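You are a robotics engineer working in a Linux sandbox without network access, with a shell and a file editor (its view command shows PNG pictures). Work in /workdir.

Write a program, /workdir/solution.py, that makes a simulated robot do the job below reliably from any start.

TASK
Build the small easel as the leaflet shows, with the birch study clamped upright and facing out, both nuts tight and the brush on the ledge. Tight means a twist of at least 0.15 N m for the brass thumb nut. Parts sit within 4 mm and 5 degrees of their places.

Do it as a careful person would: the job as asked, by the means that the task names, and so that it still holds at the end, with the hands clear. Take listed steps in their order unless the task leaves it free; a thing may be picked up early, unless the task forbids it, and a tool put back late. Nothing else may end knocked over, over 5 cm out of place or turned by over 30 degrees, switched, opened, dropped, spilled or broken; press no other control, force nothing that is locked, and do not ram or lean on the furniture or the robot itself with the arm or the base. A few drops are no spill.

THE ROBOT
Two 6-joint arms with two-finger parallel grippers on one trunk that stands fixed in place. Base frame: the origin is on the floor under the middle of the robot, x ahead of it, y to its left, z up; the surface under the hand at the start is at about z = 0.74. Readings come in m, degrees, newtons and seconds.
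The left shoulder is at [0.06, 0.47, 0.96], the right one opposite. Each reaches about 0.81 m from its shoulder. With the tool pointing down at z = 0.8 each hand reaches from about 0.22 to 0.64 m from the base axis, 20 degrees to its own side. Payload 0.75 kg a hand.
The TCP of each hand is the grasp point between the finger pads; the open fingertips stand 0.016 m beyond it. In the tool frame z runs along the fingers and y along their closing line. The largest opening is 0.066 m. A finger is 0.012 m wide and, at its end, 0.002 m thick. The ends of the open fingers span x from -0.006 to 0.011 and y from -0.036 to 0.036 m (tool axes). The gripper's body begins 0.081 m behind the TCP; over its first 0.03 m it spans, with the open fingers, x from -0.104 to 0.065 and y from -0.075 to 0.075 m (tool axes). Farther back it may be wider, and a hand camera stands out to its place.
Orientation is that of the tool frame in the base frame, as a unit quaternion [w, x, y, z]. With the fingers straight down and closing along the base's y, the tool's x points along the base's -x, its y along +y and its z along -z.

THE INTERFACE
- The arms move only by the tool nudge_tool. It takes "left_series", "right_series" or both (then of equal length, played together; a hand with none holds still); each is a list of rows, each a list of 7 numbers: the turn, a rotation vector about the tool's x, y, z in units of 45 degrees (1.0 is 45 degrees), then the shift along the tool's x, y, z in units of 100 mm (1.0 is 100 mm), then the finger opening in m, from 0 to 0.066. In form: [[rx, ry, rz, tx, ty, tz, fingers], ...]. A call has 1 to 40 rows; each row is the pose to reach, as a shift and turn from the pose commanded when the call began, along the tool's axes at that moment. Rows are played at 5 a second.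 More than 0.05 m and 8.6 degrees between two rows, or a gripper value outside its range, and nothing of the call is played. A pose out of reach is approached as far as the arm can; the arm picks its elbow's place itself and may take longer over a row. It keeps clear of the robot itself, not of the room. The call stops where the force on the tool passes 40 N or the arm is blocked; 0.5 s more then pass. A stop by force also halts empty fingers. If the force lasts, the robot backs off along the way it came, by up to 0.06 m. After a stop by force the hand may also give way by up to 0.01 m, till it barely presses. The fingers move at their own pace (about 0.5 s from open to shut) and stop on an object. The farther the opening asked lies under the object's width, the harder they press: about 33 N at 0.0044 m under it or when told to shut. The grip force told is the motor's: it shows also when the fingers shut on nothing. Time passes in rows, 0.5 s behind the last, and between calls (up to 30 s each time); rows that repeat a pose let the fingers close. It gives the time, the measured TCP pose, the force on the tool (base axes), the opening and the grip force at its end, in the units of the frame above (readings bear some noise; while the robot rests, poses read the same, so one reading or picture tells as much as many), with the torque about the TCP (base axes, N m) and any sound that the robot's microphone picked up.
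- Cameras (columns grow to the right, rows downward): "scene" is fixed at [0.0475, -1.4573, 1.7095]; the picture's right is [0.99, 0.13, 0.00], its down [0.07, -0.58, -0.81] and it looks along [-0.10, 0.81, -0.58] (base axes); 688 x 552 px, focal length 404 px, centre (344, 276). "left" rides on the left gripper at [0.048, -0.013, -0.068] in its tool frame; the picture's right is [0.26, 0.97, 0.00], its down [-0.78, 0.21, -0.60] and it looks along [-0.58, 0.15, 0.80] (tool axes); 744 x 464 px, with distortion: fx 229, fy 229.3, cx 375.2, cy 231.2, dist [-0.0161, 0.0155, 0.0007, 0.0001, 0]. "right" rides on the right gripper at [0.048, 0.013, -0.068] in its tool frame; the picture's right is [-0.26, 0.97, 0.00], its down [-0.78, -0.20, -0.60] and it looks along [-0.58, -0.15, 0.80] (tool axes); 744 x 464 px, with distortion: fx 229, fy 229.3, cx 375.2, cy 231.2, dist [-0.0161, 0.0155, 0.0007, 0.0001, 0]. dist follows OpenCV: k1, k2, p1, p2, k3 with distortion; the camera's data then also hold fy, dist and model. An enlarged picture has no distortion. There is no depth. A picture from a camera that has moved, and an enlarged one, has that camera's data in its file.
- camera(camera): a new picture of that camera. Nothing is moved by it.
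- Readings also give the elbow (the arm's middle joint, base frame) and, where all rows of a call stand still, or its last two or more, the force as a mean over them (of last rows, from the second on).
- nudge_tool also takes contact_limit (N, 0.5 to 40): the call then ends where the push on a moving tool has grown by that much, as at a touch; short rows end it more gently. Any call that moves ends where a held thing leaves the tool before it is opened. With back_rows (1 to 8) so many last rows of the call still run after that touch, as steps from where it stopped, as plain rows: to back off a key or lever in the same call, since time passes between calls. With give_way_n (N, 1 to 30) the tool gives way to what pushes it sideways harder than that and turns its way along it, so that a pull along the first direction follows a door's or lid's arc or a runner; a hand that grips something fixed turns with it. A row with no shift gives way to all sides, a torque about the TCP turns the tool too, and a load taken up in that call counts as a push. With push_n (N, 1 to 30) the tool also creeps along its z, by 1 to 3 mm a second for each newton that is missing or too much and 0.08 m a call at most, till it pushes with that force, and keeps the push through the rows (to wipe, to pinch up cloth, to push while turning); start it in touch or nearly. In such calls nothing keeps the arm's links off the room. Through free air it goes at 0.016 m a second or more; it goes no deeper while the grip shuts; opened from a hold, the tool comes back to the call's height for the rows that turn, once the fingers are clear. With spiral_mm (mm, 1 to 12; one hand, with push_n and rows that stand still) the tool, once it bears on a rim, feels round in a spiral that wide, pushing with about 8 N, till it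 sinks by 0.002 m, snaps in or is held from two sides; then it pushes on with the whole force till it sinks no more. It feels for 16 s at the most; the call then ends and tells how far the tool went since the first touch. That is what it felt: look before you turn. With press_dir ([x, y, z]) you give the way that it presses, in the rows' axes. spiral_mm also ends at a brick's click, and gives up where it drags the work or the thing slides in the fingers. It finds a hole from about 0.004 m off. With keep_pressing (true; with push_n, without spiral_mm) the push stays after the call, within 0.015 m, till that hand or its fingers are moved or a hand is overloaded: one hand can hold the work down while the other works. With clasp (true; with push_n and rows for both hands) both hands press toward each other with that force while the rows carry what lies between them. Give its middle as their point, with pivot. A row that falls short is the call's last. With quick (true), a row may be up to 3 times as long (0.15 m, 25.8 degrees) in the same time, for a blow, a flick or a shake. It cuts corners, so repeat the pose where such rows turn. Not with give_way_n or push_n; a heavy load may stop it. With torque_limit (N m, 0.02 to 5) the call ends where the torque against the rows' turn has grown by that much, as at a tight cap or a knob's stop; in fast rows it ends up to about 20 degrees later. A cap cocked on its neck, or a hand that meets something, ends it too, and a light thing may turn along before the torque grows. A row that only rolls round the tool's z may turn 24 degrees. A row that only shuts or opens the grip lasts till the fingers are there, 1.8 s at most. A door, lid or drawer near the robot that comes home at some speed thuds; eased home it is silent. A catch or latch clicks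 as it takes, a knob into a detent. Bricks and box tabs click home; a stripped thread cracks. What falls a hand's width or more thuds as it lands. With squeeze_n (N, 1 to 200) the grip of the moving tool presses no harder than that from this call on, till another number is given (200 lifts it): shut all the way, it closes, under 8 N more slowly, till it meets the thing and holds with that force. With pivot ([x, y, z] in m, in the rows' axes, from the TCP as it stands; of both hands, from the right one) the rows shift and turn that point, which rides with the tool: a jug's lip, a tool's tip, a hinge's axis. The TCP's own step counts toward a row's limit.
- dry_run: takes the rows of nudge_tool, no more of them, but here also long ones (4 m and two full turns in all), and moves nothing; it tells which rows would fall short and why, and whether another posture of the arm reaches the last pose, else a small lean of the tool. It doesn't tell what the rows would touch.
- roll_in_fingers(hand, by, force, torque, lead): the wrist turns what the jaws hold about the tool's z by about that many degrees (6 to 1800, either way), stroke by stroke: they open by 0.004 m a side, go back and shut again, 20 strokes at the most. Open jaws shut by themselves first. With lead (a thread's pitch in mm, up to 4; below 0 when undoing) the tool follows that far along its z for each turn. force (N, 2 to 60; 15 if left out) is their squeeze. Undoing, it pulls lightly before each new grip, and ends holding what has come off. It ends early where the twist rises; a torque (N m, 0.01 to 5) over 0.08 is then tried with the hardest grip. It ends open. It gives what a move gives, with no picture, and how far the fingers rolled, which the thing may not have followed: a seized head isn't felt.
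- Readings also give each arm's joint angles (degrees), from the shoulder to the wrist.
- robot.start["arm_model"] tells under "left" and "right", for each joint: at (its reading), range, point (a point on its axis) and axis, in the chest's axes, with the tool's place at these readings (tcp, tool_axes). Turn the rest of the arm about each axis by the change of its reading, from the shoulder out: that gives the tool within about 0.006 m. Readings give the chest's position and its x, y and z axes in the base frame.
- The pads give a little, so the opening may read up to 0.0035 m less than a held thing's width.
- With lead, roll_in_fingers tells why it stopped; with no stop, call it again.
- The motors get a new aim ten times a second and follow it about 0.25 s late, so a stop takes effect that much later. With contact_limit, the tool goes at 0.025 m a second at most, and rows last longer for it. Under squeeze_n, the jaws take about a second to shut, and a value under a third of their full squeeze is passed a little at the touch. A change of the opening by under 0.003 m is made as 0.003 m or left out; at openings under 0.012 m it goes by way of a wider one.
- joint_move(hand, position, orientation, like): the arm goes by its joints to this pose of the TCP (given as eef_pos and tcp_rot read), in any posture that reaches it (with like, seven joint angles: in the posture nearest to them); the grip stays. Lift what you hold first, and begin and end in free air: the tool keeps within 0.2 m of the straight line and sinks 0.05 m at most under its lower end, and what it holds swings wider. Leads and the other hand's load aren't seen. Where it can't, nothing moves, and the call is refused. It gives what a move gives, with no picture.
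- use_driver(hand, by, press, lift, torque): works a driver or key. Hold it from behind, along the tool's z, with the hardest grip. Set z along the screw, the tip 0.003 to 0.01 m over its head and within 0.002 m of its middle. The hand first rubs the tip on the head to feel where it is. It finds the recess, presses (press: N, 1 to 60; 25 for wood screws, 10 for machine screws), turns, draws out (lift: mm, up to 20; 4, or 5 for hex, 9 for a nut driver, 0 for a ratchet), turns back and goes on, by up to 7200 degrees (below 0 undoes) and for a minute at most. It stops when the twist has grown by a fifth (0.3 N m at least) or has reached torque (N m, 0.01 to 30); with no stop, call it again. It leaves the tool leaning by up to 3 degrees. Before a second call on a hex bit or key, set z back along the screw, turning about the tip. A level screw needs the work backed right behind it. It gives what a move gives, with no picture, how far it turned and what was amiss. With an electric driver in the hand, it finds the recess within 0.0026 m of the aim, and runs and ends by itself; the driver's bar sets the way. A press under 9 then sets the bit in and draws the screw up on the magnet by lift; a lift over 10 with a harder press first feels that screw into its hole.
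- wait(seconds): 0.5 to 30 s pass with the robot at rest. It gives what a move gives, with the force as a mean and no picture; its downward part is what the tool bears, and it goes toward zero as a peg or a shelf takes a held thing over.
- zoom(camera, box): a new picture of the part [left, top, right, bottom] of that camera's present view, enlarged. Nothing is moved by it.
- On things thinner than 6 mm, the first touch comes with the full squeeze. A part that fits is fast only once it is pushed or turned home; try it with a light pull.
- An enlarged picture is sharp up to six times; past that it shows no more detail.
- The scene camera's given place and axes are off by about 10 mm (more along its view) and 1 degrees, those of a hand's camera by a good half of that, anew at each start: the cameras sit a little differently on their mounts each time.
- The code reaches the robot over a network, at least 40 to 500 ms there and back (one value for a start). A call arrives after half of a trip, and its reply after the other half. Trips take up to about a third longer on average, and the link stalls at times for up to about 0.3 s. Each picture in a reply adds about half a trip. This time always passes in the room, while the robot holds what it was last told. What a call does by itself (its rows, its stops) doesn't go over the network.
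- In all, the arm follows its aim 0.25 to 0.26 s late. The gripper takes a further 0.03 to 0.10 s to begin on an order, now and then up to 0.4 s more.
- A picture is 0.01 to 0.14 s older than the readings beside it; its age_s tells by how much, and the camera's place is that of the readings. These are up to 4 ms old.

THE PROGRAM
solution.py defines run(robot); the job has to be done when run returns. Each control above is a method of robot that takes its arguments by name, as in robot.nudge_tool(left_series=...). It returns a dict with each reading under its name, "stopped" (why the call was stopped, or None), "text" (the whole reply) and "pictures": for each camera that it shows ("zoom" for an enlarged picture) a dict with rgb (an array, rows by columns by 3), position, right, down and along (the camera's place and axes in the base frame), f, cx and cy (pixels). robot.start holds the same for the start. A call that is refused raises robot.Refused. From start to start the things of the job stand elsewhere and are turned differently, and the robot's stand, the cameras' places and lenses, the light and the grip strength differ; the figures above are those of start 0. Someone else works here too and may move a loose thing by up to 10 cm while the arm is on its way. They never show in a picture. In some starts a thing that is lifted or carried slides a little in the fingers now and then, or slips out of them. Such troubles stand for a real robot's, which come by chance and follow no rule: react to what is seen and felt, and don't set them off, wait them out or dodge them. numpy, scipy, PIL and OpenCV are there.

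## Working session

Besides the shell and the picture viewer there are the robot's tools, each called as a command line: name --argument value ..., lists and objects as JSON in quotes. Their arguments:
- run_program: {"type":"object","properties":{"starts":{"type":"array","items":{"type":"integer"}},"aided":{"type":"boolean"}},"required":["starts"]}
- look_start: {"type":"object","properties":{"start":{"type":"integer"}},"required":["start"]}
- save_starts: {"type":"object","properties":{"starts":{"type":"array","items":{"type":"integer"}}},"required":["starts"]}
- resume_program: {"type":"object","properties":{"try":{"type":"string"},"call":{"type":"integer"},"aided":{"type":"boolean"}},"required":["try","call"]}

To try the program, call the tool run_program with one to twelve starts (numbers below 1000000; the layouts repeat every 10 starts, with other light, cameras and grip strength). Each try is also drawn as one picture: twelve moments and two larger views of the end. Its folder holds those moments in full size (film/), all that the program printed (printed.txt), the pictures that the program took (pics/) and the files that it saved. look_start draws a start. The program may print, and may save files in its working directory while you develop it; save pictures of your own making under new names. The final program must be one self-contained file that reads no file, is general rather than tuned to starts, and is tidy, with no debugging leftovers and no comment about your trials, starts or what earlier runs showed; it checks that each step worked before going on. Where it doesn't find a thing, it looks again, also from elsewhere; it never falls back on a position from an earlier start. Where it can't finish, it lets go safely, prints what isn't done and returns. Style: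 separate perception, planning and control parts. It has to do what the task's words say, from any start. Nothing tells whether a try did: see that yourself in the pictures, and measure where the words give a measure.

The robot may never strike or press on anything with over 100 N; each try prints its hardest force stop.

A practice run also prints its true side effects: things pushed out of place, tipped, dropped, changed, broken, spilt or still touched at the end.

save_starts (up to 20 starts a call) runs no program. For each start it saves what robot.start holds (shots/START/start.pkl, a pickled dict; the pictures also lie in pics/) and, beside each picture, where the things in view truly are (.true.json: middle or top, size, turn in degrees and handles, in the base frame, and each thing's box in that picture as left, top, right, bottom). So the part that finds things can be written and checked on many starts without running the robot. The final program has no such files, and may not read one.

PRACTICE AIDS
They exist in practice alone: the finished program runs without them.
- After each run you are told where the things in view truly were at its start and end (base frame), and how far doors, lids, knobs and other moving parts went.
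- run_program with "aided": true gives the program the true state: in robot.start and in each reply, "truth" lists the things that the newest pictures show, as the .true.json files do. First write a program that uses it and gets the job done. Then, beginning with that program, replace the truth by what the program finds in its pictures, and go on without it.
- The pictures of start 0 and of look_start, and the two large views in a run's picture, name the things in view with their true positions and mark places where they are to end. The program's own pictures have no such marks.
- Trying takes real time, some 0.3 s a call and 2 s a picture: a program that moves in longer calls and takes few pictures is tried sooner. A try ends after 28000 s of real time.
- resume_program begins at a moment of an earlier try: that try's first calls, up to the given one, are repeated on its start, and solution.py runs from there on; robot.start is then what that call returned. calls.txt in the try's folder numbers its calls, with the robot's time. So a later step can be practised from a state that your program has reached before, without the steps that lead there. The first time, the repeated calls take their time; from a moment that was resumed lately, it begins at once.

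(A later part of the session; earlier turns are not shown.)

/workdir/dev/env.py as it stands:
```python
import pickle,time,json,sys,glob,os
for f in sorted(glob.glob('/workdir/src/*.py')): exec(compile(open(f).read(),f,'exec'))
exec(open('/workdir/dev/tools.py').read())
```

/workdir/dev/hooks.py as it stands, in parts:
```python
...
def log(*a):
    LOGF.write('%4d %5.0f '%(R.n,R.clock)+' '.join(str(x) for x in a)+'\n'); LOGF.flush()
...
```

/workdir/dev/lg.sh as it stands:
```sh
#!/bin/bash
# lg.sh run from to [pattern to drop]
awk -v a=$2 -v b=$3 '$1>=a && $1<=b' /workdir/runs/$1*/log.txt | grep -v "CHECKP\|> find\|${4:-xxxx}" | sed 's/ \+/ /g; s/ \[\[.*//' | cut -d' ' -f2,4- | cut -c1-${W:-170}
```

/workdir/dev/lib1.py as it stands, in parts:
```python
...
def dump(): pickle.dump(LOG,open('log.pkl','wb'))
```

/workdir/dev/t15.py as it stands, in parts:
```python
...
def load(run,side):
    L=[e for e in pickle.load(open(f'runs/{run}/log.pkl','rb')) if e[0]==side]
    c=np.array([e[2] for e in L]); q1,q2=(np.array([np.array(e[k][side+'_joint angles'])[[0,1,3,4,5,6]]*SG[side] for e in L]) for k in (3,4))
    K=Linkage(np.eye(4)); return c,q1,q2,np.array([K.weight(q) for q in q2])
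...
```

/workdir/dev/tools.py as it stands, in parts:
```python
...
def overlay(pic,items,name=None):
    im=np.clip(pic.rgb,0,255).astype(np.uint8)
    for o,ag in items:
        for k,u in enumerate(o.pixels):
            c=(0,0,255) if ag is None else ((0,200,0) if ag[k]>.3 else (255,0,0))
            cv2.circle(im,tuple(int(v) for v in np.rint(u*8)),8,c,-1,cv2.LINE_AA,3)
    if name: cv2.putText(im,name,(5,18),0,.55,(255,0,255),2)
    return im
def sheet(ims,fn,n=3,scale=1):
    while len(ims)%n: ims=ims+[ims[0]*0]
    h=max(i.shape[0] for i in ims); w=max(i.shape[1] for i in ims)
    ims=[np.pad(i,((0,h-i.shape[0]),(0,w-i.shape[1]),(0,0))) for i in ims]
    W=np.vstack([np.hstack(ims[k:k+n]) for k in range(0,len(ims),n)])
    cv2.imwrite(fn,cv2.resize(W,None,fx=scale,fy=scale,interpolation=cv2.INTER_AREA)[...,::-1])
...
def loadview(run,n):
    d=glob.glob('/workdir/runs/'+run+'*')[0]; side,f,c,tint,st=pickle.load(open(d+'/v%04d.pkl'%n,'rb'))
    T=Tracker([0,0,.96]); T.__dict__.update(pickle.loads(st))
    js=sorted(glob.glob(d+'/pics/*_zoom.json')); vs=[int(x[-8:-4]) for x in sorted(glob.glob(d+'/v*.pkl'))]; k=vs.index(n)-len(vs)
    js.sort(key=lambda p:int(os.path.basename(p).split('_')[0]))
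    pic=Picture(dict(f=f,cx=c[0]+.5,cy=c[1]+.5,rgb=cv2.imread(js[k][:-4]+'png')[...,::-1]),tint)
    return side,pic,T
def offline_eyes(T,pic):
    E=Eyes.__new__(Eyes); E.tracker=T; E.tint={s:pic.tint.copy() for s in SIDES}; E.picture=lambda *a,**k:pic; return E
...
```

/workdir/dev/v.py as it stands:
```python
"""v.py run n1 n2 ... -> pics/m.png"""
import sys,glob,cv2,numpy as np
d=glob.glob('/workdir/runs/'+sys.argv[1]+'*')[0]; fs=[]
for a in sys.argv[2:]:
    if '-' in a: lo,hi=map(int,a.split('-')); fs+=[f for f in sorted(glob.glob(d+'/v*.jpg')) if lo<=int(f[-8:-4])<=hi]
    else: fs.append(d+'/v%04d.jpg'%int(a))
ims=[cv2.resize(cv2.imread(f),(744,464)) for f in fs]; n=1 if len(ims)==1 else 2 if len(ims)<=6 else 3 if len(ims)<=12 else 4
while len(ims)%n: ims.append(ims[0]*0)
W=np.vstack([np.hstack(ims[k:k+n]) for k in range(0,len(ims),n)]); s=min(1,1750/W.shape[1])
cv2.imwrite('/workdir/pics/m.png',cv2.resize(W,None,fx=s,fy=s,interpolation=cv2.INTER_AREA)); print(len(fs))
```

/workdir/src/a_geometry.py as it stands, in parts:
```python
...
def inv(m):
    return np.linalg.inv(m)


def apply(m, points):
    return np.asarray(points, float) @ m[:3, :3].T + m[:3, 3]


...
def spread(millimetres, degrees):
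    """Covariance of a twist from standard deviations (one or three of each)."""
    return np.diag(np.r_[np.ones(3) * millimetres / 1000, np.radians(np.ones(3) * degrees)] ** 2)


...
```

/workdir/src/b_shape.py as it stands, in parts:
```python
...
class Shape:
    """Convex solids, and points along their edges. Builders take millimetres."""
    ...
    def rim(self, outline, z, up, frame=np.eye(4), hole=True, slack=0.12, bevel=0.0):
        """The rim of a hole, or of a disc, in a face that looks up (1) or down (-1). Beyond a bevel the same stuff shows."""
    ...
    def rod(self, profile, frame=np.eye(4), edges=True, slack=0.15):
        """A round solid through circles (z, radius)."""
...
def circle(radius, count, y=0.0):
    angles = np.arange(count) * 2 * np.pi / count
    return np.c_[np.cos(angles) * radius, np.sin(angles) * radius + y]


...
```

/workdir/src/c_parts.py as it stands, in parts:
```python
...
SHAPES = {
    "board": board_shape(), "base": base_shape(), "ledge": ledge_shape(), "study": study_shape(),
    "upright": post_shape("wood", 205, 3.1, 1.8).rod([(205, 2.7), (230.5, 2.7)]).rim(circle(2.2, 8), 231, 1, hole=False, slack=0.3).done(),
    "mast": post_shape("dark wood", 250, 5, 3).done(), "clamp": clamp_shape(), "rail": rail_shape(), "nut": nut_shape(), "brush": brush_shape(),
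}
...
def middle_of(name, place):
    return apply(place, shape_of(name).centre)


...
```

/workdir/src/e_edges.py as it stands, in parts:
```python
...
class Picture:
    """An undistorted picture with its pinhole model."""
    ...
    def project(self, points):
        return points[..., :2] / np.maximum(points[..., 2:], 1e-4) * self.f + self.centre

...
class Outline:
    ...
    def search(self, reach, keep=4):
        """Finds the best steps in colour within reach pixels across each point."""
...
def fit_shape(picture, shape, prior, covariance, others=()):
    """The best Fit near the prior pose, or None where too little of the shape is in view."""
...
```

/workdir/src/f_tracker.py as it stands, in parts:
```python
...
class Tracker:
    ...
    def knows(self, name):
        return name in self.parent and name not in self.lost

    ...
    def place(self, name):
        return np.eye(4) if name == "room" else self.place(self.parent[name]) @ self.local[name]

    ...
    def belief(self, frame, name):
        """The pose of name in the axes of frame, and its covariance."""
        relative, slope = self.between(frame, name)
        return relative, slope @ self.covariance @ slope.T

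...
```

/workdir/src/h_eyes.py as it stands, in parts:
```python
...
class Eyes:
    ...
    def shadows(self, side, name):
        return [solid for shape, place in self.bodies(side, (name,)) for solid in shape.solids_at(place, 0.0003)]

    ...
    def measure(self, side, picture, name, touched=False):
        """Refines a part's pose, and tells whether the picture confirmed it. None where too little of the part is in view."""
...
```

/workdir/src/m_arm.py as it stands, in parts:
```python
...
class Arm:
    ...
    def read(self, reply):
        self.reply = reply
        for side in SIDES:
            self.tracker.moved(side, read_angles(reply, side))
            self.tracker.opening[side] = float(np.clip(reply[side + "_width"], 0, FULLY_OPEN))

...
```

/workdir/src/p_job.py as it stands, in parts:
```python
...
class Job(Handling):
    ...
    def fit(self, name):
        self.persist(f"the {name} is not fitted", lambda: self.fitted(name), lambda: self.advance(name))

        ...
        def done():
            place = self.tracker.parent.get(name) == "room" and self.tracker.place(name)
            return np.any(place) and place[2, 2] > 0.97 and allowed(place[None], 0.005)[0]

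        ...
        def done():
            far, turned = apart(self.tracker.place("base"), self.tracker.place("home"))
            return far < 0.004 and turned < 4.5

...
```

```bash
cd /workdir; cat > dev/t43.py <<'E'
exec(open('dev/env.py').read())
import re
# gather nut views from all runs of 030
views=[]
for s in range(30,40):
    L=open('runs/030_start%d/log.txt'%s).read()
    for m in re.finditer(r'see (\d+) (left|right) (?:[^\n]*? )?(nut \d) (0\.\d+)/(\d+)',L):
        if int(m[5])>80: views.append(('030_start%d'%s,int(m[1]),m[3],float(m[4])))
rng=np.random.default_rng(0); print(len(views))
sel=[views[i] for i in rng.permutation(len(views))[:50]]+[('030_start32',n,'nut 2',0) for n in (29,33,39,44,49,52,54,73)]+[('030_start35',727,'nut 2',0)]
out=[]
for run,n,name,q in sel:
    try:
        side,pic,T=loadview(run,n)
        if name not in T.parent: continue
        E=offline_eyes(T,pic); prior,cov=T.belief(side+' camera',name)
        out.append((run,n,name,pic.f,pic.centre,pic.tint,np.clip(pic.rgb,0,255).astype(np.uint8),prior,E.shadows(side,name),T.parent[name],T.place(side+' camera')))
    except Exception as e: print(run,n,e)
pickle.dump(out,open('dev/nutviews.pkl','wb')); print(len(out))
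E
python dev/t43.py; cat src/e_*.py
```

```text
239
52
# ============================================================================
# PERCEPTION 1: fitting a shape's edges to a picture
# ============================================================================


def ramp(value, low, high):
    return np.clip((value - low) / (high - low), 0.0, 1.0)


class Picture:
    """An undistorted picture with its pinhole model."""

    def __init__(self, data, tint=(0.0, 0.0)):
        self.f, self.centre = float(data["f"]), np.array([data["cx"], data["cy"]], float) - 0.5
        self.rgb = cv2.GaussianBlur(np.ascontiguousarray(data["rgb"], np.float32), (0, 0), 0.7)
        self.size = np.array(self.rgb.shape[1::-1])
        self.tint = np.array(tint, float)
        self.black = 0.25 * float(np.percentile(self.rgb[::4, ::4].max(axis=2), 90))

    def project(self, points):
        return points[..., :2] / np.maximum(points[..., 2:], 1e-4) * self.f + self.centre

    def contains(self, pixels, margin=0):
        return np.all((pixels >= margin) & (pixels <= self.size - 1 - margin), axis=-1)

    def sample(self, pixels):
        """Colours at a two-dimensional array of pixels."""
        return cv2.remap(self.rgb, pixels.astype(np.float32), None, cv2.INTER_LINEAR, borderMode=cv2.BORDER_REPLICATE)

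    def hues(self, colours):
        """Warmth and greenness, both zero for the work board's grey."""
        red, green, blue = np.moveaxis(np.log(colours + 6.0), -1, 0)
        return red - blue - self.tint[0], green - (red + blue) / 2 - self.tint[1]

    def looks_like(self, material, colours):
        """How well colours suit a material, from 0 to 1."""
        warmth, greenness = self.hues(colours)
        lit = ramp(colours.max(axis=-1), 0.6 * self.black, 1.3 * self.black)
        if material == "wood":
            return ramp(warmth, 0.18, 0.36)
        if material == "dark wood":
            return ramp(warmth, 0.1, 0.24)
        if material == "brass":
            return np.maximum(ramp(warmth, 0.2, 0.4), ramp(colours[..., 0], 215, 235))
        if material == "teal":
            return ramp(-warmth, 0.2, 0.45) * ramp(greenness, 0.03, 0.15)
        if material == "board":
            return ramp(-np.abs(warmth), -0.25, -0.13) * ramp(-np.abs(greenness), -0.12, -0.07) * lit
        if material == "finger":
            return ramp(-colours.max(axis=-1), -2.4 * self.black, -1.4 * self.black) * ramp(-np.abs(warmth), -0.6, -0.4)
        if material == "robot":
            return (1 - lit) * ramp(-warmth, -0.45, -0.3)
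        return np.ones_like(warmth)


def hidden(points, solids):
    """Which points (camera axes) lie behind one of the convex solids (planes, camera axes)."""
    result = np.zeros(len(points), bool)
    for planes, centre, radius in solids:
        along = np.clip(points @ centre / np.einsum("ij,ij->i", points, points), 0, 1)
        near = np.flatnonzero(~result & (np.linalg.norm(points * along[:, None] - centre, axis=1) < radius))
        if len(near):
            rate = points[near] @ planes[:, :3].T
            rate[np.abs(rate) < 1e-9] = 1e-9
            reach = planes[:, 3] / rate
            enter = np.where(rate < 0, reach, 0.0).max(axis=1)
            leave = np.where(rate > 0, reach, 1.0).min(axis=1)
            result[near] = enter < leave
    return result


class Outline:
    """The edge points of a shape that a picture should show, at one pose of the shape."""

    def __init__(self, picture, shape, place, others=(), spacing=4.0):
        self.picture, self.shape = picture, shape
        eye = inv(place)[:3, 3]
        local, outward, against_air, seen = shape.contour(eye)
        points = apply(place, local)
        pixels = picture.project(points)
        ahead = picture.project(points + shape.direction @ place[:3, :3].T * 1e-4) - pixels
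        pace = np.linalg.norm(ahead, axis=1) * shape.pitch / 1e-4
        stride = np.maximum(1, np.round(spacing / np.maximum(pace, 0.05))).astype(int)
        seen &= (points[:, 2] > 0.012) & picture.contains(pixels, 4) & (shape.rank % stride == stride // 2)
        index = np.flatnonzero(seen)
        index = index[~hidden(points[index], list(others) + shape.solids_at(place))]
        self.index, self.pixels, self.points = index, pixels[index], points[index]
        self.against_air, self.edge = against_air[index], shape.edge[index]
        self.tangent = unit(ahead[index])
        normal = self.tangent[:, ::-1] * [1, -1]
        out = picture.project(self.points + outward[index] @ place[:3, :3].T * 1e-4) - self.pixels
        self.normal = normal * np.where(np.einsum("ij,ij->i", normal, out) < 0, -1, 1)[:, None]
        depth = self.points[:, 2:]
        slope = np.c_[self.normal, -np.einsum("ij,ij->i", self.normal, self.points[:, :2] / depth)]
        slope = (slope * picture.f / depth) @ place[:3, :3]
        self.jacobian = np.c_[slope, np.cross(local[index], slope)]
        self.scale = picture.f / depth[:, 0]

    def __len__(self):
        return len(self.index)

    def search(self, reach, keep=4):
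        """Finds the best steps in colour within reach pixels across each point."""
        picture, offsets = self.picture, np.arange(-reach - 4, reach + 5)
        line = self.pixels[:, None] + offsets[None, :, None] * self.normal[:, None]
        colours = sum(picture.sample(line + s * self.tangent[:, None]) for s in (-1.5, 0, 1.5)) / 3
        change = colours[:, 2:] - colours[:, :-2]
        grey = change.mean(axis=2)
        size = np.sqrt(grey ** 2 + 1.5 * ((change - grey[..., None]) ** 2).sum(axis=2))
        before, here, after = size[:, 2:-4], size[:, 3:-3], size[:, 4:-2]
        inner = (colours[:, 1:-7] + colours[:, 2:-6]) / 2
        outer = (colours[:, 6:-2] + colours[:, 7:-1]) / 2
        contrast = here / (colours[:, 4:-4].mean(axis=2) + 30)
        score = ramp(contrast, 0.02, 0.09) * (0.75 + 0.25 * ramp(contrast, 0.09, 0.3))
        score *= (here >= before) & (here > after) & picture.contains(line[:, 4:-4], 2)
        material = self.shape.material
        inside, outside = picture.looks_like(material, inner), picture.looks_like(material, outer)
        if material == "finger":
            score *= inside * ramp(outer.mean(axis=2) / (inner.mean(axis=2) + 3), 1.15, 1.6)
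        elif material != "any":
            beyond = 0.1 if material == "board" else 0.55
            score *= inside * np.where(self.against_air[:, None], 1 - (1 - beyond) * outside, 0.4 + 0.6 * outside)
        if material not in ("finger", "any", "teal"):
            score *= 1 - 0.7 * picture.looks_like("robot", outer)
        fine = 0.5 * (before - after) / np.minimum(before - 2 * here + after, -1e-6)
        best = np.argsort(-score, axis=1)[:, :keep]
        self.offset = np.take_along_axis(offsets[4:-4] + np.clip(fine, -0.5, 0.5), best, axis=1)
        self.score = np.take_along_axis(score, best, axis=1)
        return self

    def match(self, twist, tolerance):
        """For each point the nearest step's offset, and how well it agrees."""
        miss = self.offset - (self.jacobian @ twist)[:, None]
        width = np.hypot(tolerance, self.scale * self.shape.slack[self.index])[:, None]
        agree = self.score * np.exp(-0.5 * (miss / width) ** 2)
        best = agree.argmax(axis=1)[:, None]
        return np.take_along_axis(self.offset, best, axis=1)[:, 0], np.take_along_axis(agree, best, axis=1)[:, 0]

    def weights(self, agree):
        """Inverse variances; the points of one edge share its error."""
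        count = np.bincount(self.edge, agree)[self.edge]
        shared = 0.25 ** 2 + (self.scale * self.shape.slack[self.index]) ** 2
        return agree / (0.5 ** 2 + count * shared)

    def guesses(self, root, reach, rng):
        """Twists that explain the steps well, drawn from the covariance root @ root.T."""
        basis, grid = self.jacobian @ root, np.arange(-reach, reach + 1)
        rows = np.arange(len(self))[:: max(1, len(self) // 160)]
        basis, miss = basis[rows], self.offset[rows, :, None] - grid
        width = max(1.5, reach / 8)
        trials = rng.normal(size=(2500, 6)) * 1.2
        trials[0] = 0
        curvature = basis.T @ basis / len(rows)
        while True:
            table = (self.score[rows, :, None] * np.exp(-0.5 * (miss / width) ** 2)).max(axis=1)
            table[:, [0, -1]] = 0
            at = np.clip(np.rint(trials @ basis.T), -reach, reach).astype(int) + reach
            value = table[np.arange(len(rows)), at].mean(axis=1) - 0.004 * (trials ** 2).sum(axis=1)
            order = np.argsort(-value)[:300]
            moves, leaders = trials[order] @ basis.T, []
            free = np.ones(len(order), bool)
            while free.any() and len(leaders) < 12:
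                first = np.flatnonzero(free)[0]
                leaders.append(trials[order[first]])
                free &= np.sqrt(((moves - moves[first]) ** 2).mean(axis=1)) > 1.5 * width
            if width <= 1.5:
                return [root @ leader for leader in leaders[:3]]
            step = np.linalg.cholesky(np.linalg.inv(np.eye(6) * 2 + curvature * 4 / width ** 2))
            noise = rng.normal(size=(len(leaders), 150, 6)) @ step.T
            noise[:, 0] = 0
            trials = (np.array(leaders)[:, None] + noise).reshape(-1, 6)
            width = max(1.5, width * 0.65)


class Fit:
    """A shape's pose in a camera's axes, as the edges and a prior guess give it. quality is the share of the edges
    that were found, and support that share for the way of moving that they confirm least."""

    def __init__(self, picture, shape, prior, covariance, others, start, tolerances):
        self.place, self.quality, self.support, self.count, self.value = start, 0.0, 0.0, 0, -1.0
        stiffness = np.linalg.inv(covariance)
        for tolerance in tolerances:
            self.outline = outline = Outline(picture, shape, self.place, others)
            self.count = len(outline)
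            if self.count < 6:
                return
            outline.search(int(3 + 2 * tolerance))
            back, twist = to_twist(inv(self.place) @ prior), np.zeros(6)
            for _ in range(4):
                offset, agree = outline.match(twist, tolerance)
                weighted = outline.jacobian.T * outline.weights(agree)
                self.information, pull = weighted @ outline.jacobian, weighted @ offset
                twist = np.linalg.solve(self.information + stiffness, pull + stiffness @ back)
            self.place = self.place @ from_twist(twist)
            self.pull = pull - self.information @ twist
        self.agree = np.minimum(1.25 * outline.match(twist, 1.0)[1], 1)
        self.quality = float(np.average(self.agree, weights=np.bincount(outline.edge)[outline.edge] ** -0.4))
        self.value = self.quality - 0.003 * float((twist - back) @ stiffness @ (twist - back))
        weighted, floor = outline.jacobian.T * outline.weights(np.ones(self.count)), np.linalg.inv(shape.spread(1.5, 2))
        borne = (weighted * self.agree) @ outline.jacobian
        self.support = float(np.linalg.eigvals(np.linalg.solve(weighted @ outline.jacobian + floor, borne + floor)).real.min())


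def fit_shape(picture, shape, prior, covariance, others=()):
    """The best Fit near the prior pose, or None where too little of the shape is in view."""
    outline = Outline(picture, shape, prior, others)
    if len(outline) < 8:
        return None
    covariance = covariance + spread(0.02, 0.005)
    root = np.linalg.cholesky(covariance)
    doubt = float(np.percentile(np.linalg.norm(outline.jacobian @ root, axis=1), 80))
    if doubt < 1.2:
        fits = [Fit(picture, shape, prior, covariance, others, prior, (1.8, 0.9))]
    else:
        reach = int(min(3 * doubt + 4, 70))
        twists = outline.search(reach, keep=6).guesses(root, reach, np.random.default_rng(0))
        steps = (4.0, 2.5, 1.5, 0.9) if doubt > 5 else (2.5, 1.5, 0.9)
        fits = [Fit(picture, shape, prior, covariance, others, prior @ from_twist(t), steps) for t in twists]
    best = max(fits, key=lambda fit: fit.value * min(1.0, fit.count / (0.7 * len(outline))))
    return best if best.count >= 6 else None
```

```bash
cd /workdir; cat > dev/t44.py <<'E'
exec(open('dev/env.py').read())
V=pickle.load(open('dev/nutviews.pkl','rb'))
pics=[Picture(dict(f=v[3],cx=v[4][0]+.5,cy=v[4][1]+.5,rgb=v[6]),v[5]) for v in V]
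def nut(R=12.2,zl=4.6,Rl=12.2,Rt=11.5,hub=7,hole=3.25,sl=.4,Rh=7,bev=0):
    shape = Shape("brass", 0.8).rod([(zl, R), (15.4, R)], slack=0.3).rod([(0, hub), (zl+.9, hub)])
    shape.rod([(15, 10), (16, 10)], edges=False)
    shape.rim(circle(Rt, 32), 16, 1, hole=False, bevel=1).rim(circle(Rl, 32), zl, -1, hole=False, slack=sl,bevel=bev)
    return shape.rim(circle(hole, 12), 16, 1, bevel=2).rim(circle(Rh, 20), 0, -1, hole=False).rim(circle(hole, 12), 0, -1, bevel=2).done()
def score(show=None,**k):
    S=nut(**k); q=[]; zs=[]; ims=[]
    for v,p in zip(V,pics):
        f=fit_shape(p,S,v[7],S.spread(2,2.5),v[8]); q.append(f.quality if f else 0)
        if v[9]=='room' and f:
            pl=v[10]@f.place; zs.append(middle_of('nut',pl)[2]-(.759 if abs(pl[2,2])>.9 else .7632))
        if show is not None and f: ims.append(overlay(p,[(f.outline,f.agree)],'%d %.2f'%(v[1],f.quality)))
    q=np.array(q); print(k,'all %.3f side %.3f  z %.1f +- %.1f'%(q[:-8].mean(),q[-8:].mean(),1e3*np.median(zs),1e3*np.std(np.clip(zs,-.005,.005))))
    if show is not None: sheet([ims[i] for i in show],'pics/m.png',4,.62)
if __name__=='__main__':
    score()
    for zl in (5.2,5.8,6.4,7): score(zl=zl)
    for Rl in (11.3,11.7): score(zl=5.8,Rl=Rl); score(zl=5.2,Rl=Rl)
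E
time python dev/t44.py
```

```text
{} all 0.742 side 0.662  z 1.2 +- 3.0
{'zl': 5.2} all 0.747 side 0.670  z 1.5 +- 3.0
{'zl': 5.8} all 0.746 side 0.722  z 1.7 +- 3.2
{'zl': 6.4} all 0.736 side 0.731  z 1.8 +- 3.2
{'zl': 7} all 0.715 side 0.684  z 2.1 +- 3.2
{'zl': 5.8, 'Rl': 11.3} all 0.696 side 0.734  z 2.4 +- 3.2
{'zl': 5.2, 'Rl': 11.3} all 0.713 side 0.734  z 2.5 +- 3.2
{'zl': 5.8, 'Rl': 11.7} all 0.718 side 0.744  z 2.1 +- 3.2
{'zl': 5.2, 'Rl': 11.7} all 0.731 side 0.724  z 1.9 +- 3.1
real	0m28.495s
user	0m55.232s
sys	0m0.223s
```

```bash
cd /workdir; cat > dev/t45.py <<'E'
__name__='x'; exec(open('dev/t44.py').read())
def crop(i,S,draw=True):
    v,p=V[i],pics[i]; f=fit_shape(p,S,v[7],S.spread(2,2.5),v[8]); c=p.project(apply(f.place,S.centre)); r=int(p.f*.017/f.place[2,3])
    im=np.clip(p.rgb,0,255).astype(np.uint8); k=440/(2*r)
    M=np.array([[k,0,220-k*c[0]],[0,k,220-k*c[1]]]); im=cv2.warpAffine(v[6],M,(440,440),flags=cv2.INTER_CUBIC)
    im=(255*(im/255.)**.7).astype(np.uint8)
    for u,a in zip(f.outline.pixels,f.agree): cv2.circle(im,tuple(int(x) for x in np.rint((M@np.r_[u,1])*8)),12,(0,220,0) if a>.3 else (255,0,0),-1,cv2.LINE_AA,3)
    cv2.putText(im,'%d %.2f'%(v[1],f.quality),(5,18),0,.55,(255,0,255),2); return im
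S=nut(**eval('dict(%s)'%sys.argv[1]))
sheet([crop(i,S) for i in (-9,-7,-5,-4,-3,0,1,2,3,4,5,6)],'pics/m.png',4)
E
python dev/t45.py zl=6
```

```text
(no output)
```

View /workdir/pics/m.png

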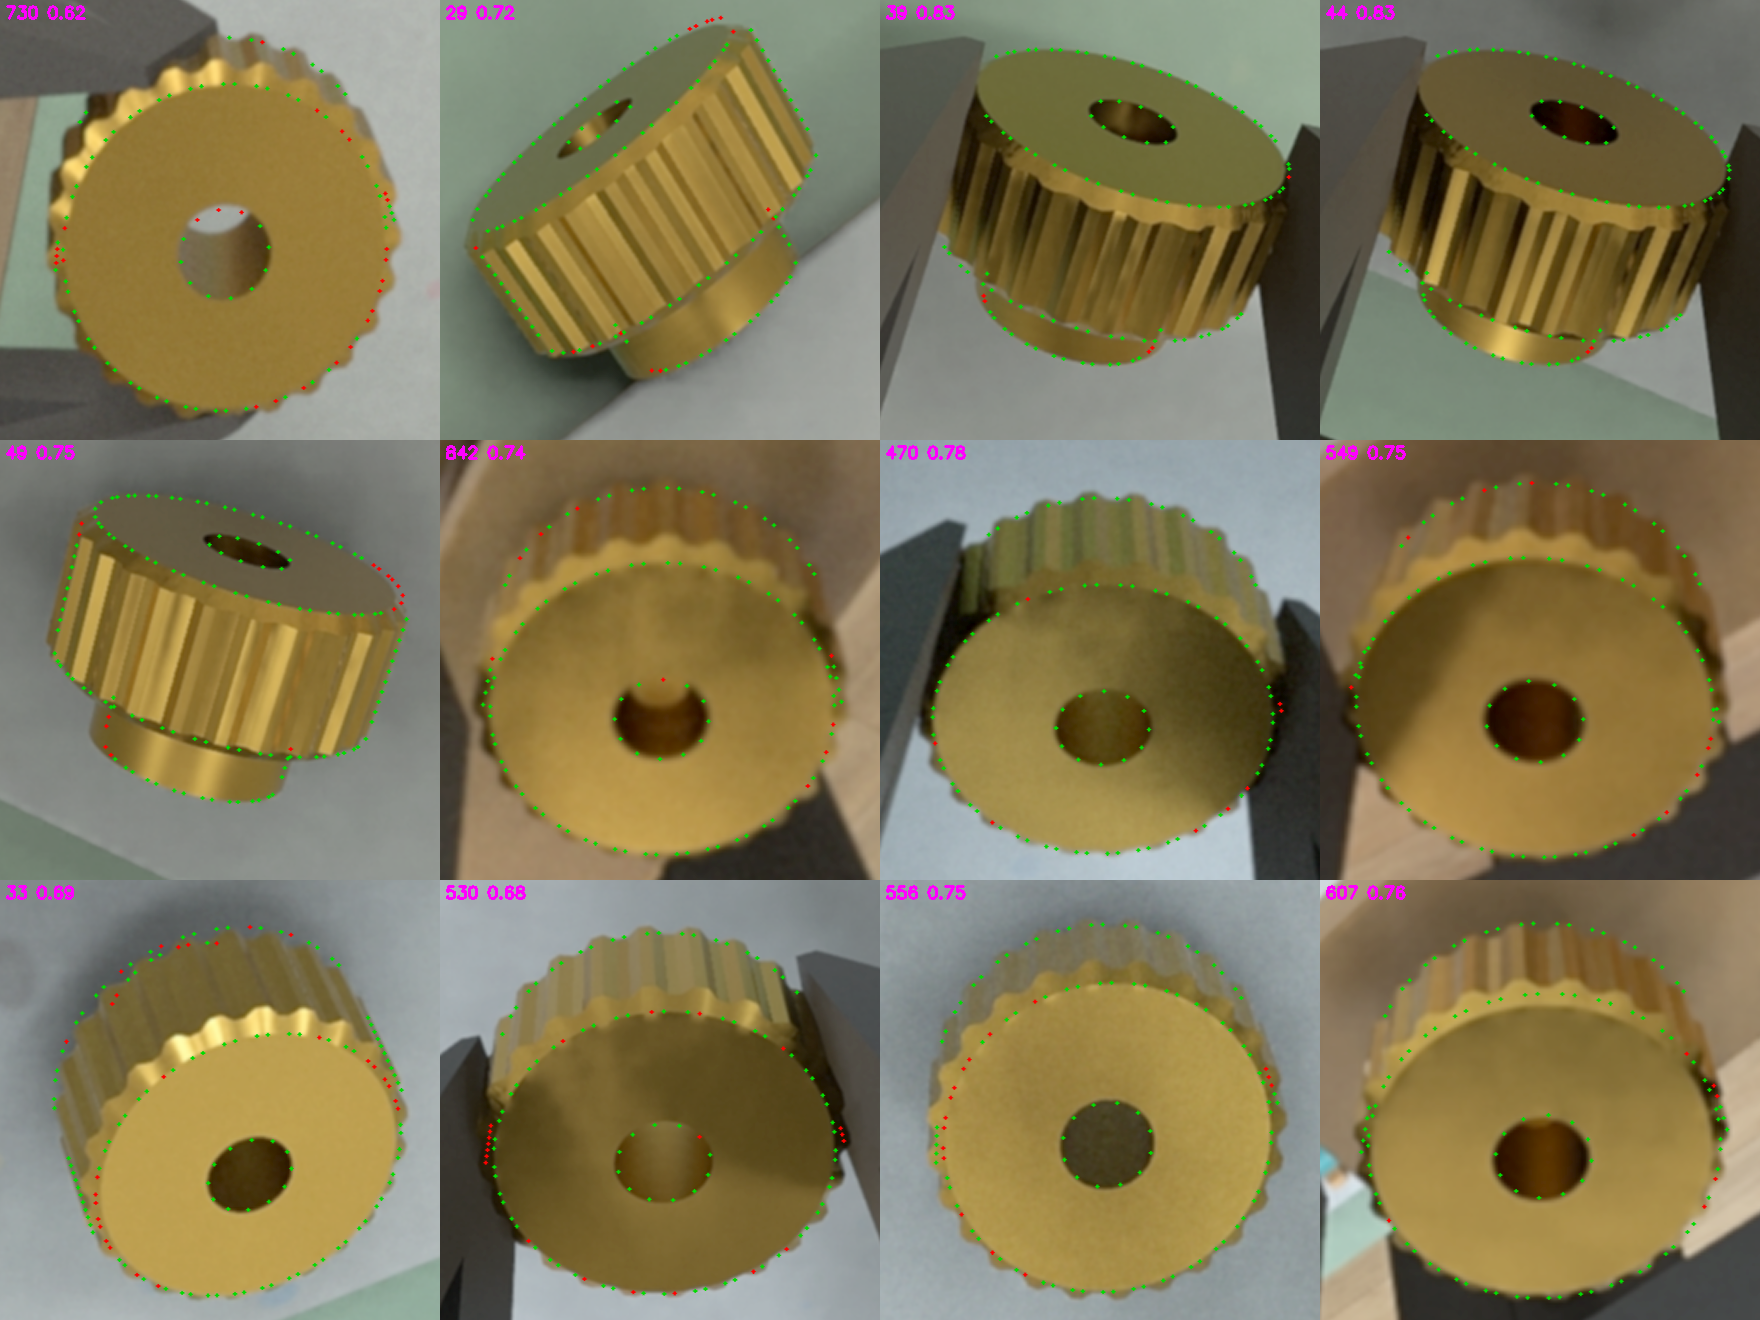

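```bash
cd /workdir; cat > dev/t46.py <<'E'
__name__='x'; exec(open('dev/t44.py').read())
def ev(**k):
    S=nut(**k); q=[]; zs=[]; tl=[]
    for v,p in zip(V,pics):
        f=fit_shape(p,S,v[7],S.spread(2,2.5),v[8]); q.append(f.quality if f else 0)
        if v[9]=='room' and f:
            pl=v[10]@f.place
            if abs(pl[2,2])>.97: zs.append(middle_of('nut',pl)[2]-.759); tl.append(np.degrees(np.arccos(min(1,pl[2,2]))))
    q=np.array(q); return q[:-8].mean(),q[-8:].mean(),1e3*np.median(zs),1e3*np.median(np.abs(zs-np.median(zs))),np.median(tl)
k=dict(R=12.2,zl=6,Rl=12.2,Rt=11.5,hub=7,hole=3.25,Rh=7)
best=ev(**k); print(k,np.round(best,3))
for it in range(2):
  for key,d in (('Rt',.2),('hole',.15),('R',.2),('Rl',.2),('zl',.3),('hub',.25),('Rh',.25)):
    for s in (1,-1):
        kk=dict(k); kk[key]=round(k[key]+s*d,2); r=ev(**kk)
        if 2*r[0]+r[1]>2*best[0]+best[1]+.002: k,best=kk,r; print(k,np.round(best,3)); break
E
time python dev/t46.py
```

```text
{'R': 12.2, 'zl': 6, 'Rl': 12.2, 'Rt': 11.5, 'hub': 7, 'hole': 3.25, 'Rh': 7} [0.74 0.73 1.74 0.54 1.03]
{'R': 12.2, 'zl': 6, 'Rl': 12.2, 'Rt': 11.3, 'hub': 7, 'hole': 3.25, 'Rh': 7} [0.77 0.74 3.02 0.6  0.54]
{'R': 12.4, 'zl': 6, 'Rl': 12.2, 'Rt': 11.3, 'hub': 7, 'hole': 3.25, 'Rh': 7} [0.78 0.76 3.   0.48 0.44]
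{'R': 12.4, 'zl': 6.3, 'Rl': 12.2, 'Rt': 11.3, 'hub': 7, 'hole': 3.25, 'Rh': 7} [0.78 0.76 3.03 0.53 0.42]
{'R': 12.4, 'zl': 6.3, 'Rl': 12.2, 'Rt': 11.3, 'hub': 7.25, 'hole': 3.25, 'Rh': 7} [0.78 0.77 3.03 0.53 0.42]
{'R': 12.4, 'zl': 6.3, 'Rl': 12.2, 'Rt': 11.3, 'hub': 7.25, 'hole': 3.25, 'Rh': 7.25} [0.79 0.79 3.03 0.53 0.41]
{'R': 12.4, 'zl': 6.3, 'Rl': 12.2, 'Rt': 11.1, 'hub': 7.25, 'hole': 3.25, 'Rh': 7.25} [0.79 0.79 4.16 0.62 0.93]
{'R': 12.4, 'zl': 6.3, 'Rl': 12.2, 'Rt': 11.1, 'hub': 7.5, 'hole': 3.25, 'Rh': 7.25} [0.79 0.8  4.16 0.62 0.93]
{'R': 12.4, 'zl': 6.3, 'Rl': 12.2, 'Rt': 11.1, 'hub': 7.5, 'hole': 3.25, 'Rh': 7.5} [0.79 0.81 4.03 0.6  0.86]
real	1m13.637s
user	2m24.722s
sys	0m0.214s
```

```bash
cd /workdir; sed -i '/^k=dict(R=12.2/,$d' dev/t46.py; cat >> dev/t46.py <<'E'
for k in [dict(R=12.6,zl=6,Rl=12.4,Rt=11.5,hub=7.5,hole=3.3,Rh=7.5),dict(R=12.6,zl=5.7,Rl=12.4,Rt=11.5,hub=7.6,hole=3.3,Rh=7.5),dict(R=12.7,zl=5.8,Rl=12.5,Rt=11.6,hub=7.7,hole=3.35,Rh=7.6),
          dict(R=12.5,zl=6,Rl=12.3,Rt=11.4,hub=7.5,hole=3.3,Rh=7.5),dict(R=12.6,zl=6,Rl=12.4,Rt=11.5,hub=7.5,hole=3.4,Rh=7.5),dict(R=12.6,zl=6,Rl=12.4,Rt=11.5,hub=7.5,hole=3.3,Rh=7.5,sl=.6),dict(R=12.6,zl=5.7,Rl=12.2,Rt=11.5,hub=7.6,hole=3.3,Rh=7.5,sl=.5)]:
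    print(k,np.array(ev(**k)).round(3).tolist())
E
time python dev/t46.py
```

```text
{'R': 12.6, 'zl': 6, 'Rl': 12.4, 'Rt': 11.5, 'hub': 7.5, 'hole': 3.3, 'Rh': 7.5} [0.79, 0.812, 1.326, 0.43, 0.41]
{'R': 12.6, 'zl': 5.7, 'Rl': 12.4, 'Rt': 11.5, 'hub': 7.6, 'hole': 3.3, 'Rh': 7.5} [0.785, 0.808, 1.289, 0.415, 0.392]
{'R': 12.7, 'zl': 5.8, 'Rl': 12.5, 'Rt': 11.6, 'hub': 7.7, 'hole': 3.35, 'Rh': 7.6} [0.791, 0.817, 0.525, 0.299, 0.618]
{'R': 12.5, 'zl': 6, 'Rl': 12.3, 'Rt': 11.4, 'hub': 7.5, 'hole': 3.3, 'Rh': 7.5} [0.793, 0.82, 2.098, 0.474, 0.345]
{'R': 12.6, 'zl': 6, 'Rl': 12.4, 'Rt': 11.5, 'hub': 7.5, 'hole': 3.4, 'Rh': 7.5} [0.793, 0.816, 1.169, 0.412, 0.53]
{'R': 12.6, 'zl': 6, 'Rl': 12.4, 'Rt': 11.5, 'hub': 7.5, 'hole': 3.3, 'Rh': 7.5, 'sl': 0.6} [0.797, 0.818, 1.322, 0.424, 0.399]
{'R': 12.6, 'zl': 5.7, 'Rl': 12.2, 'Rt': 11.5, 'hub': 7.6, 'hole': 3.3, 'Rh': 7.5, 'sl': 0.5} [0.793, 0.828, 1.414, 0.46, 0.621]
real	0m22.598s
user	0m43.797s
sys	0m0.204s
```

```bash
cd /workdir; cat > dev/t47.py <<'E'
exec(open('dev/env.py').read())
import re
run=sys.argv[1]; L=open('runs/%s/log.txt'%run).read().split('\n')
step=0; y=0; last=None
for l in L:
    m=re.search(r'STEP (\d+)',l)
    if m:
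        step=int(m[1])
        if step>=9: print('\nSTEP',step,end=': ')
    if '* drag base' in l and step>=11: print('D',end=' ')
    m=re.search(r'see (\d+) (left|right) .*',l)
    if m and step>=9:
        n=int(m[1])
        try: side,pic,T=loadview(run,n)
        except Exception: continue
        if not T.knows('study'): continue
        E=offline_eyes(T,pic)
        if not E.measure(side,pic,'base',step in(11,14)): continue
        T.local['study'][1,3]=y
        f=E.fit(side,pic,'study',SHAPES['study'].spread((.6,3,.3),.4))
        if f and f.quality>.7 and f.count>60:
            cov=np.linalg.inv(f.information+np.linalg.inv(SHAPES['study'].spread((.6,5,.3),.4)))
            if cov[1,1]**.5<.0005:
                y=(inv(T.place('base'))@T.place(side+' camera')@f.place)[1,3]; print('%d%s:%.1f'%(n,side[0],1e3*y),end=' ')
E
for s in 30 32 36; do python dev/t47.py 030_start$s; echo; done
```

```text
STEP 9: 
STEP 10: 425l:-4.6 
STEP 11: D D D D D D D D D D 474r:2.1 
STEP 12: 
STEP 13: 
STEP 14: D D D D D D 912l:5.0 D D D 921l:3.0 D 924l:3.5 D 927l:2.9 D 932l:3.0 
STEP 15: 936l:2.6 937l:2.7 938l:2.7 939l:2.7 940l:2.7 

STEP 9: 368l:-3.2 370l:-3.6 372l:-3.5 380l:-3.7 
STEP 10: 418l:-3.4 434l:-3.4 466l:-3.6 
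STEP 11: 476r:-3.8 D D D D D D D D D D D 520r:3.3 
STEP 12: 539r:1.8 545r:1.5 553r:1.4 557r:1.1 565r:1.5 568r:1.2 
STEP 13: 707r:2.8 713r:3.0 
STEP 14: 868r:2.9 874l:2.5 D 877l:6.8 D 880l:6.2 D 883l:5.7 D 886l:2.6 D 889l:2.6 D 892l:2.6 D D D D 904l:2.7 D 907l:2.8 D 910l:2.7 D 913l:2.6 D 918l:3.9 919r:3.6 923l:3.8 933r:3.9 D 936r:3.9 D 939r:3.9 D 942r:4.1 D 945r:4.3 D 950r:4.2 951l:4.7 955l:4.7 962r:4.8 D 965r:4.9 D 968r:4.9 D 971r:4.9 D 974r:4.9 D 979r:4.8 980l:4.9 983l:4.8 989r:4.7 D 992r:4.7 D 995r:4.7 D 998r:4.6 D 1001r:4.7 D 1006r:4.7 1007l:4.7 1013r:4.6 1015r:4.7 1021r:4.5 D 1026r:4.7 
STEP 15: 1028r:4.9 

STEP 9: 
STEP 10: 417l:-0.1 420l:0.0 452l:-0.1 455l:-0.1 458l:0.1 461l:-0.0 465l:-0.3 
STEP 11: 474r:0.4 476r:0.3 D D D D D D D D D 510r:0.9 516r:0.6 D D D D 
STEP 12: 590r:2.3 593r:1.4 596r:1.5 603r:2.8 608r:2.8 613r:2.8 618r:2.8 623r:2.7 628r:2.8 633r:2.7 648r:2.8 
```

```bash
cd /workdir; W=140 dev/lg.sh 030_start32 471 521 "see \|\* drag" | head -40; ls runs/030_start32/v04[789]*.jpg runs/030_start32/v05[012]*.jpg | xargs -n1 basename | tr '\n' ' '; python dev/v.py 030_start32 476 482 483 494 495 512
```

```text
471 = study [ 0.7 -0.1 3. ] [0.6 1.7 0.7]
471 = ledge [ 0.4 -0.1 1.1] [ 0.1 -0.4 0. ]
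471 = upright 1 [-0.3 -0.1 0.7] [-0. 1.5 0.5]
471 = upright 2 [0.9 0.9 1. ] [ 0.5 -1.6 0. ]
471 = clamp [-3.5 1.4 -0.6] [-0.1 -4.6 0.1]
471 = mast [-1. -0.2 0.6] [0.2 1.7 0.3]
471 = rail [-5.4 -0.7 0.8] [-0. -1.2 -0.6]
471 STEP 11
471 PLAN drag base 32 [right,pinch[-72. 107. 13.] z[ 0.5 0. -0.9] y[0. 1. 0.],32] [ 411.3 -296.9 750.6]
471 > watch left [ 0.5 -0.2 0.8] [base]
472 move left 228mm err [0.6 0.3 1. ] 0.1deg F [-3.4 1.1 0.6] w 42.0
472 > reach_for right base pinch[-72. 107. 13.] z[ 0.5 0. -0.9] y[0. 1. 0.]
472 > park left
473 move left 444mm err [0.5 0.5 0.7] 0.1deg F [ 2.1 -1.5 1.1] w 42.0
474 grip right 37.0 -> 37.0 0.2
475 move right 318mm err [1.5 0.2 1.7] 0.2deg F [-3. -7.7 0.7] w 37.0
475 grip right 37.0 -> 37.0 0.1
477 move right 31mm err [0.7 0.7 2.6] 0.2deg F [-3.3 -8. 1.7] w 37.0
478 move right 3mm err [ 0.6 -0.2 1.5] 0.3deg F [0.8 2. 0.6] w 37.0
480 move right 21mm err [1.3 0.6 2.4] 0.4deg F [-2.7 -6.9 0.6] w 37.0
481 move right 3mm err [ 0.3 -1. -0.6] 0.6deg F [-0.9 -1.6 1.2] w 37.0
482 grip right 0.0 -> 23.8 27.0
483 move right 12mm contact err [-4.3 4.2 -0. ] 0.9deg F [ 4.7 13.3 -2. ] w 23.8
486 move right 34mm contact err [-6.3 5.3 0.3] 1.7deg F [ 2.8 11.9 -2.6] w 24.0
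489 move right 42mm contact err [-2.9 2.1 0.4] 1.6deg F [ 3.3 10.3 -3.2] w 24.2
492 move right 27mm contact err [-1.3 1.9 0.5] 1.4deg F [ 2.6 10.7 -2.6] w 24.2
495 move right 20mm contact err [-1.6 1.3 0.4] 1.3deg F [ 1.7 9.5 -1.4] w 24.2
498 move right 25mm contact err [-1.6 -0. 0.7] 1.4deg F [ 2.6 9.2 -2.7] w 24.0
501 move right 24mm contact err [-1.6 -1.5 0.5] 1.1deg F [ 2.1 9.5 -2.7] w 24.0
504 move right 23mm contact err [-2.9 2.6 0.8] 1.6deg F [ 3.3 10.2 0. ] w 24.2
507 move right 36mm contact err [-0.6 1.9 1. ] 1.5deg F [4.9 9.5 0.5] w 24.2
510 move right 31mm contact err [-4.3 1.3 1. ] 1.9deg F [ 6.6 5.2 -0.2] w 24.2
513 move right 21mm contact err [-1.3 0.7 1.1] 2.0deg F [7.9 4. 0.4] w 24.9
515 > let_go right
517 grip right 37.9 -> 37.6 0.0
518 move right 65mm contact err [0.9 0.2 1. ] 0.2deg F [ 2.1 2.5 -2.3] w 37.6
520 = study [ 0.7 -0.1 3. ] [0.6 1.7 0.7]
520 = ledge [ 0.4 -0.1 1.1] [ 0.1 -0.4 0. ]
520 = upright 1 [-0.4 -0.1 0.7] [-0.1 1.5 0.5]
520 = upright 2 [0.9 0.9 1. ] [ 0.5 -1.6 0. ]
v0470.jpg v0471.jpg v0476.jpg v0479.jpg v0484.jpg v0485.jpg v0487.jpg v0488.jpg v0490.jpg v0491.jpg v0493.jpg v0494.jpg v0496.jpg v0497.jpg v0499.jpg v0500.jpg v0502.jpg v0503.jpg v0505.jpg v0506.jpg v0508.jpg v0509.jpg v0511.jpg v0512.jpg v0514.jpg v0515.jpg v0519.jpg v0520.jpg v0523.jpg v0526.jpg [ WARN:0@0.014] global loadsave.cpp:275 findDecoder imread_('/workdir/runs/030_start32/v0482.jpg'): can't open/read file: check file path/integrity
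Traceback (most recent call last):
  File "/workdir/dev/v.py", line 7, in <module>
    ims=[cv2.resize(cv2.imread(f),(744,464)) for f in fs]; n=1 if len(ims)==1 else 2 if len(ims)<=6 else 3 if len(ims)<=12 else 4
         ~~~~~~~~~~^^^^^^^^^^^^^^^^^^^^^^^^^
cv2.error: OpenCV(4.12.0) /io/opencv/modules/imgproc/src/resize.cpp:4208: error: (-215:Assertion failed) !ssize.empty() in function 'resize'
```

View /workdir/pics/m.png

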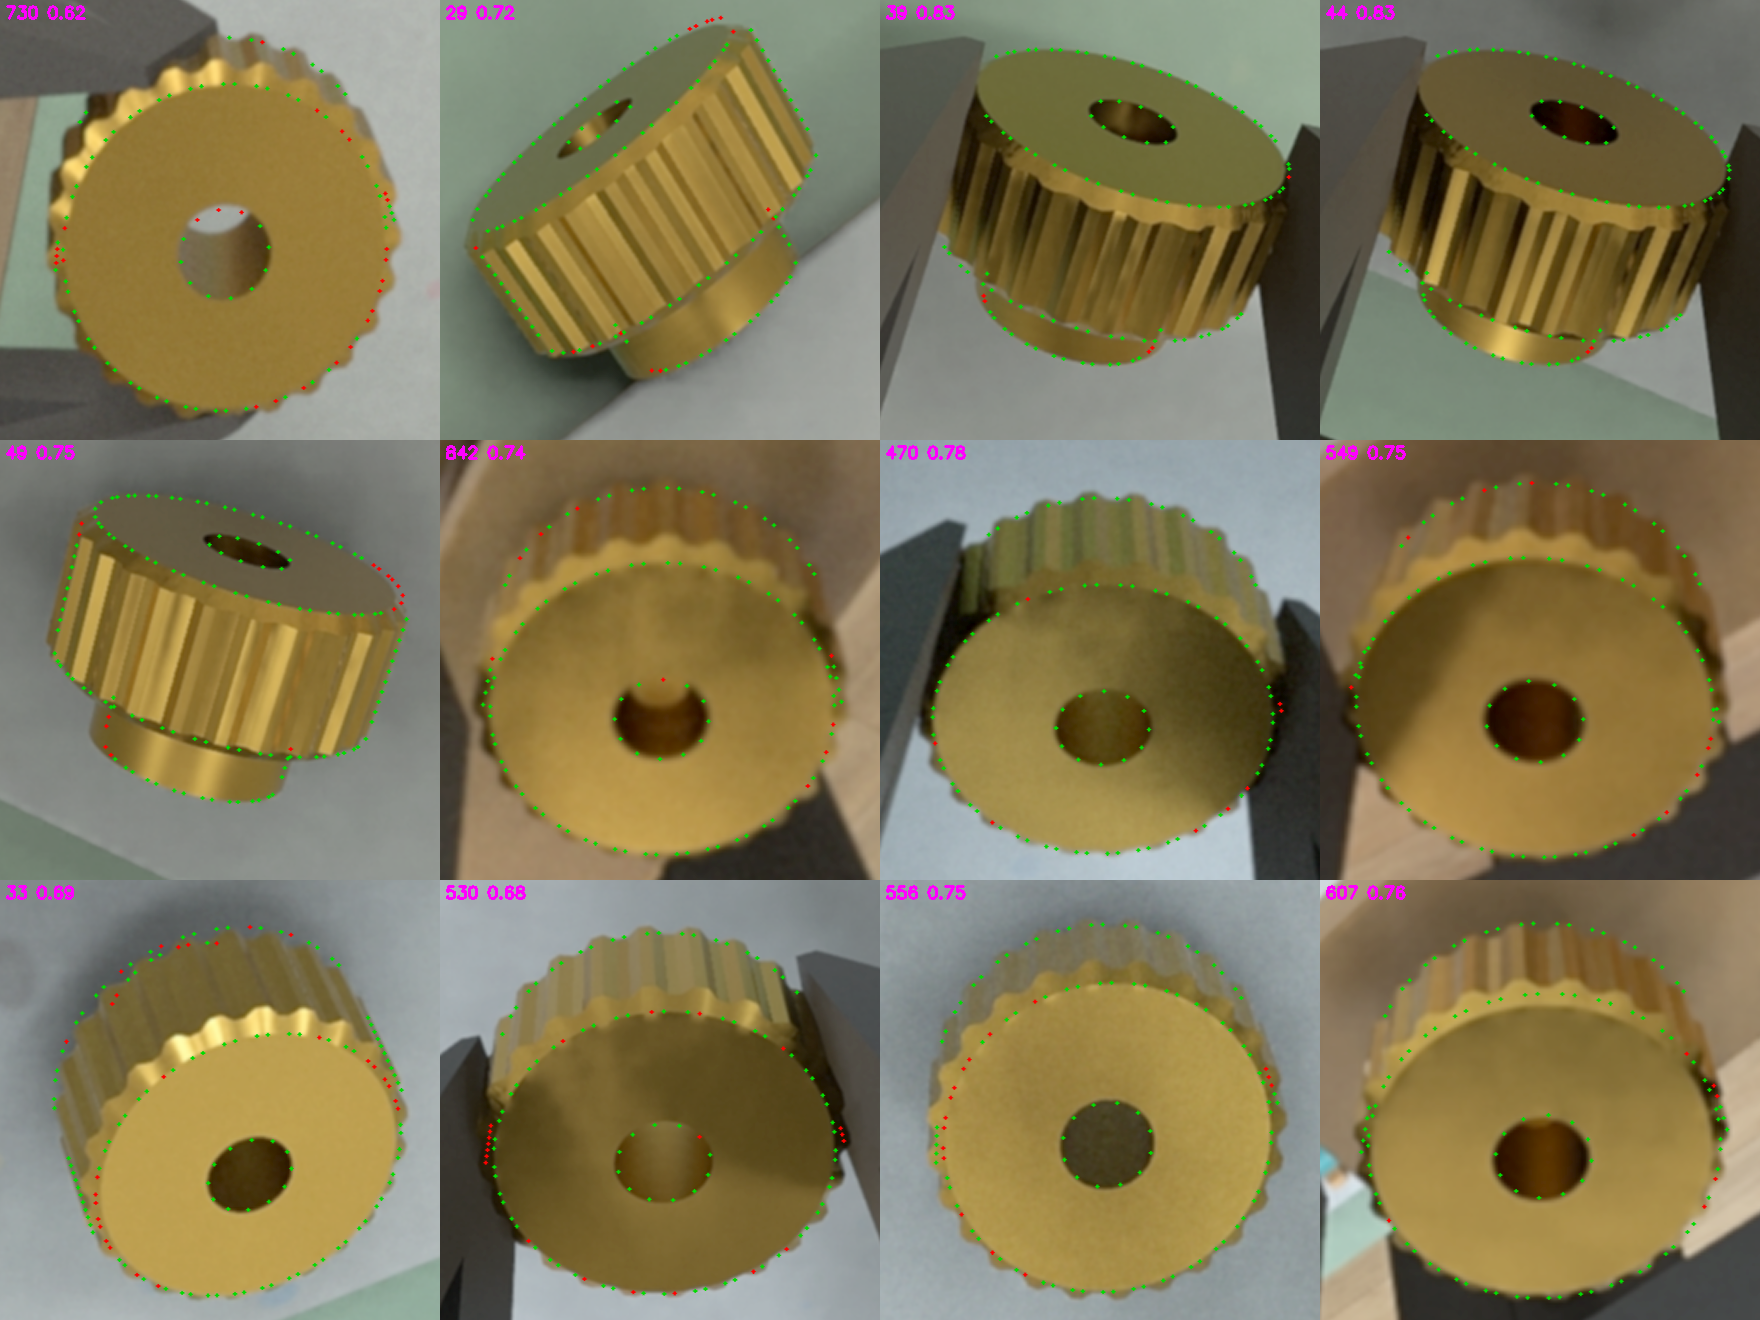

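```bash
cd /workdir; python dev/v.py 030_start32 479 485 497 515 484 514 && python -c "
import cv2; im=cv2.imread('pics/m.png'); cv2.imwrite('pics/m.png',cv2.resize(im,None,fx=.8,fy=.8,interpolation=cv2.INTER_AREA))"
```

```text
6
```

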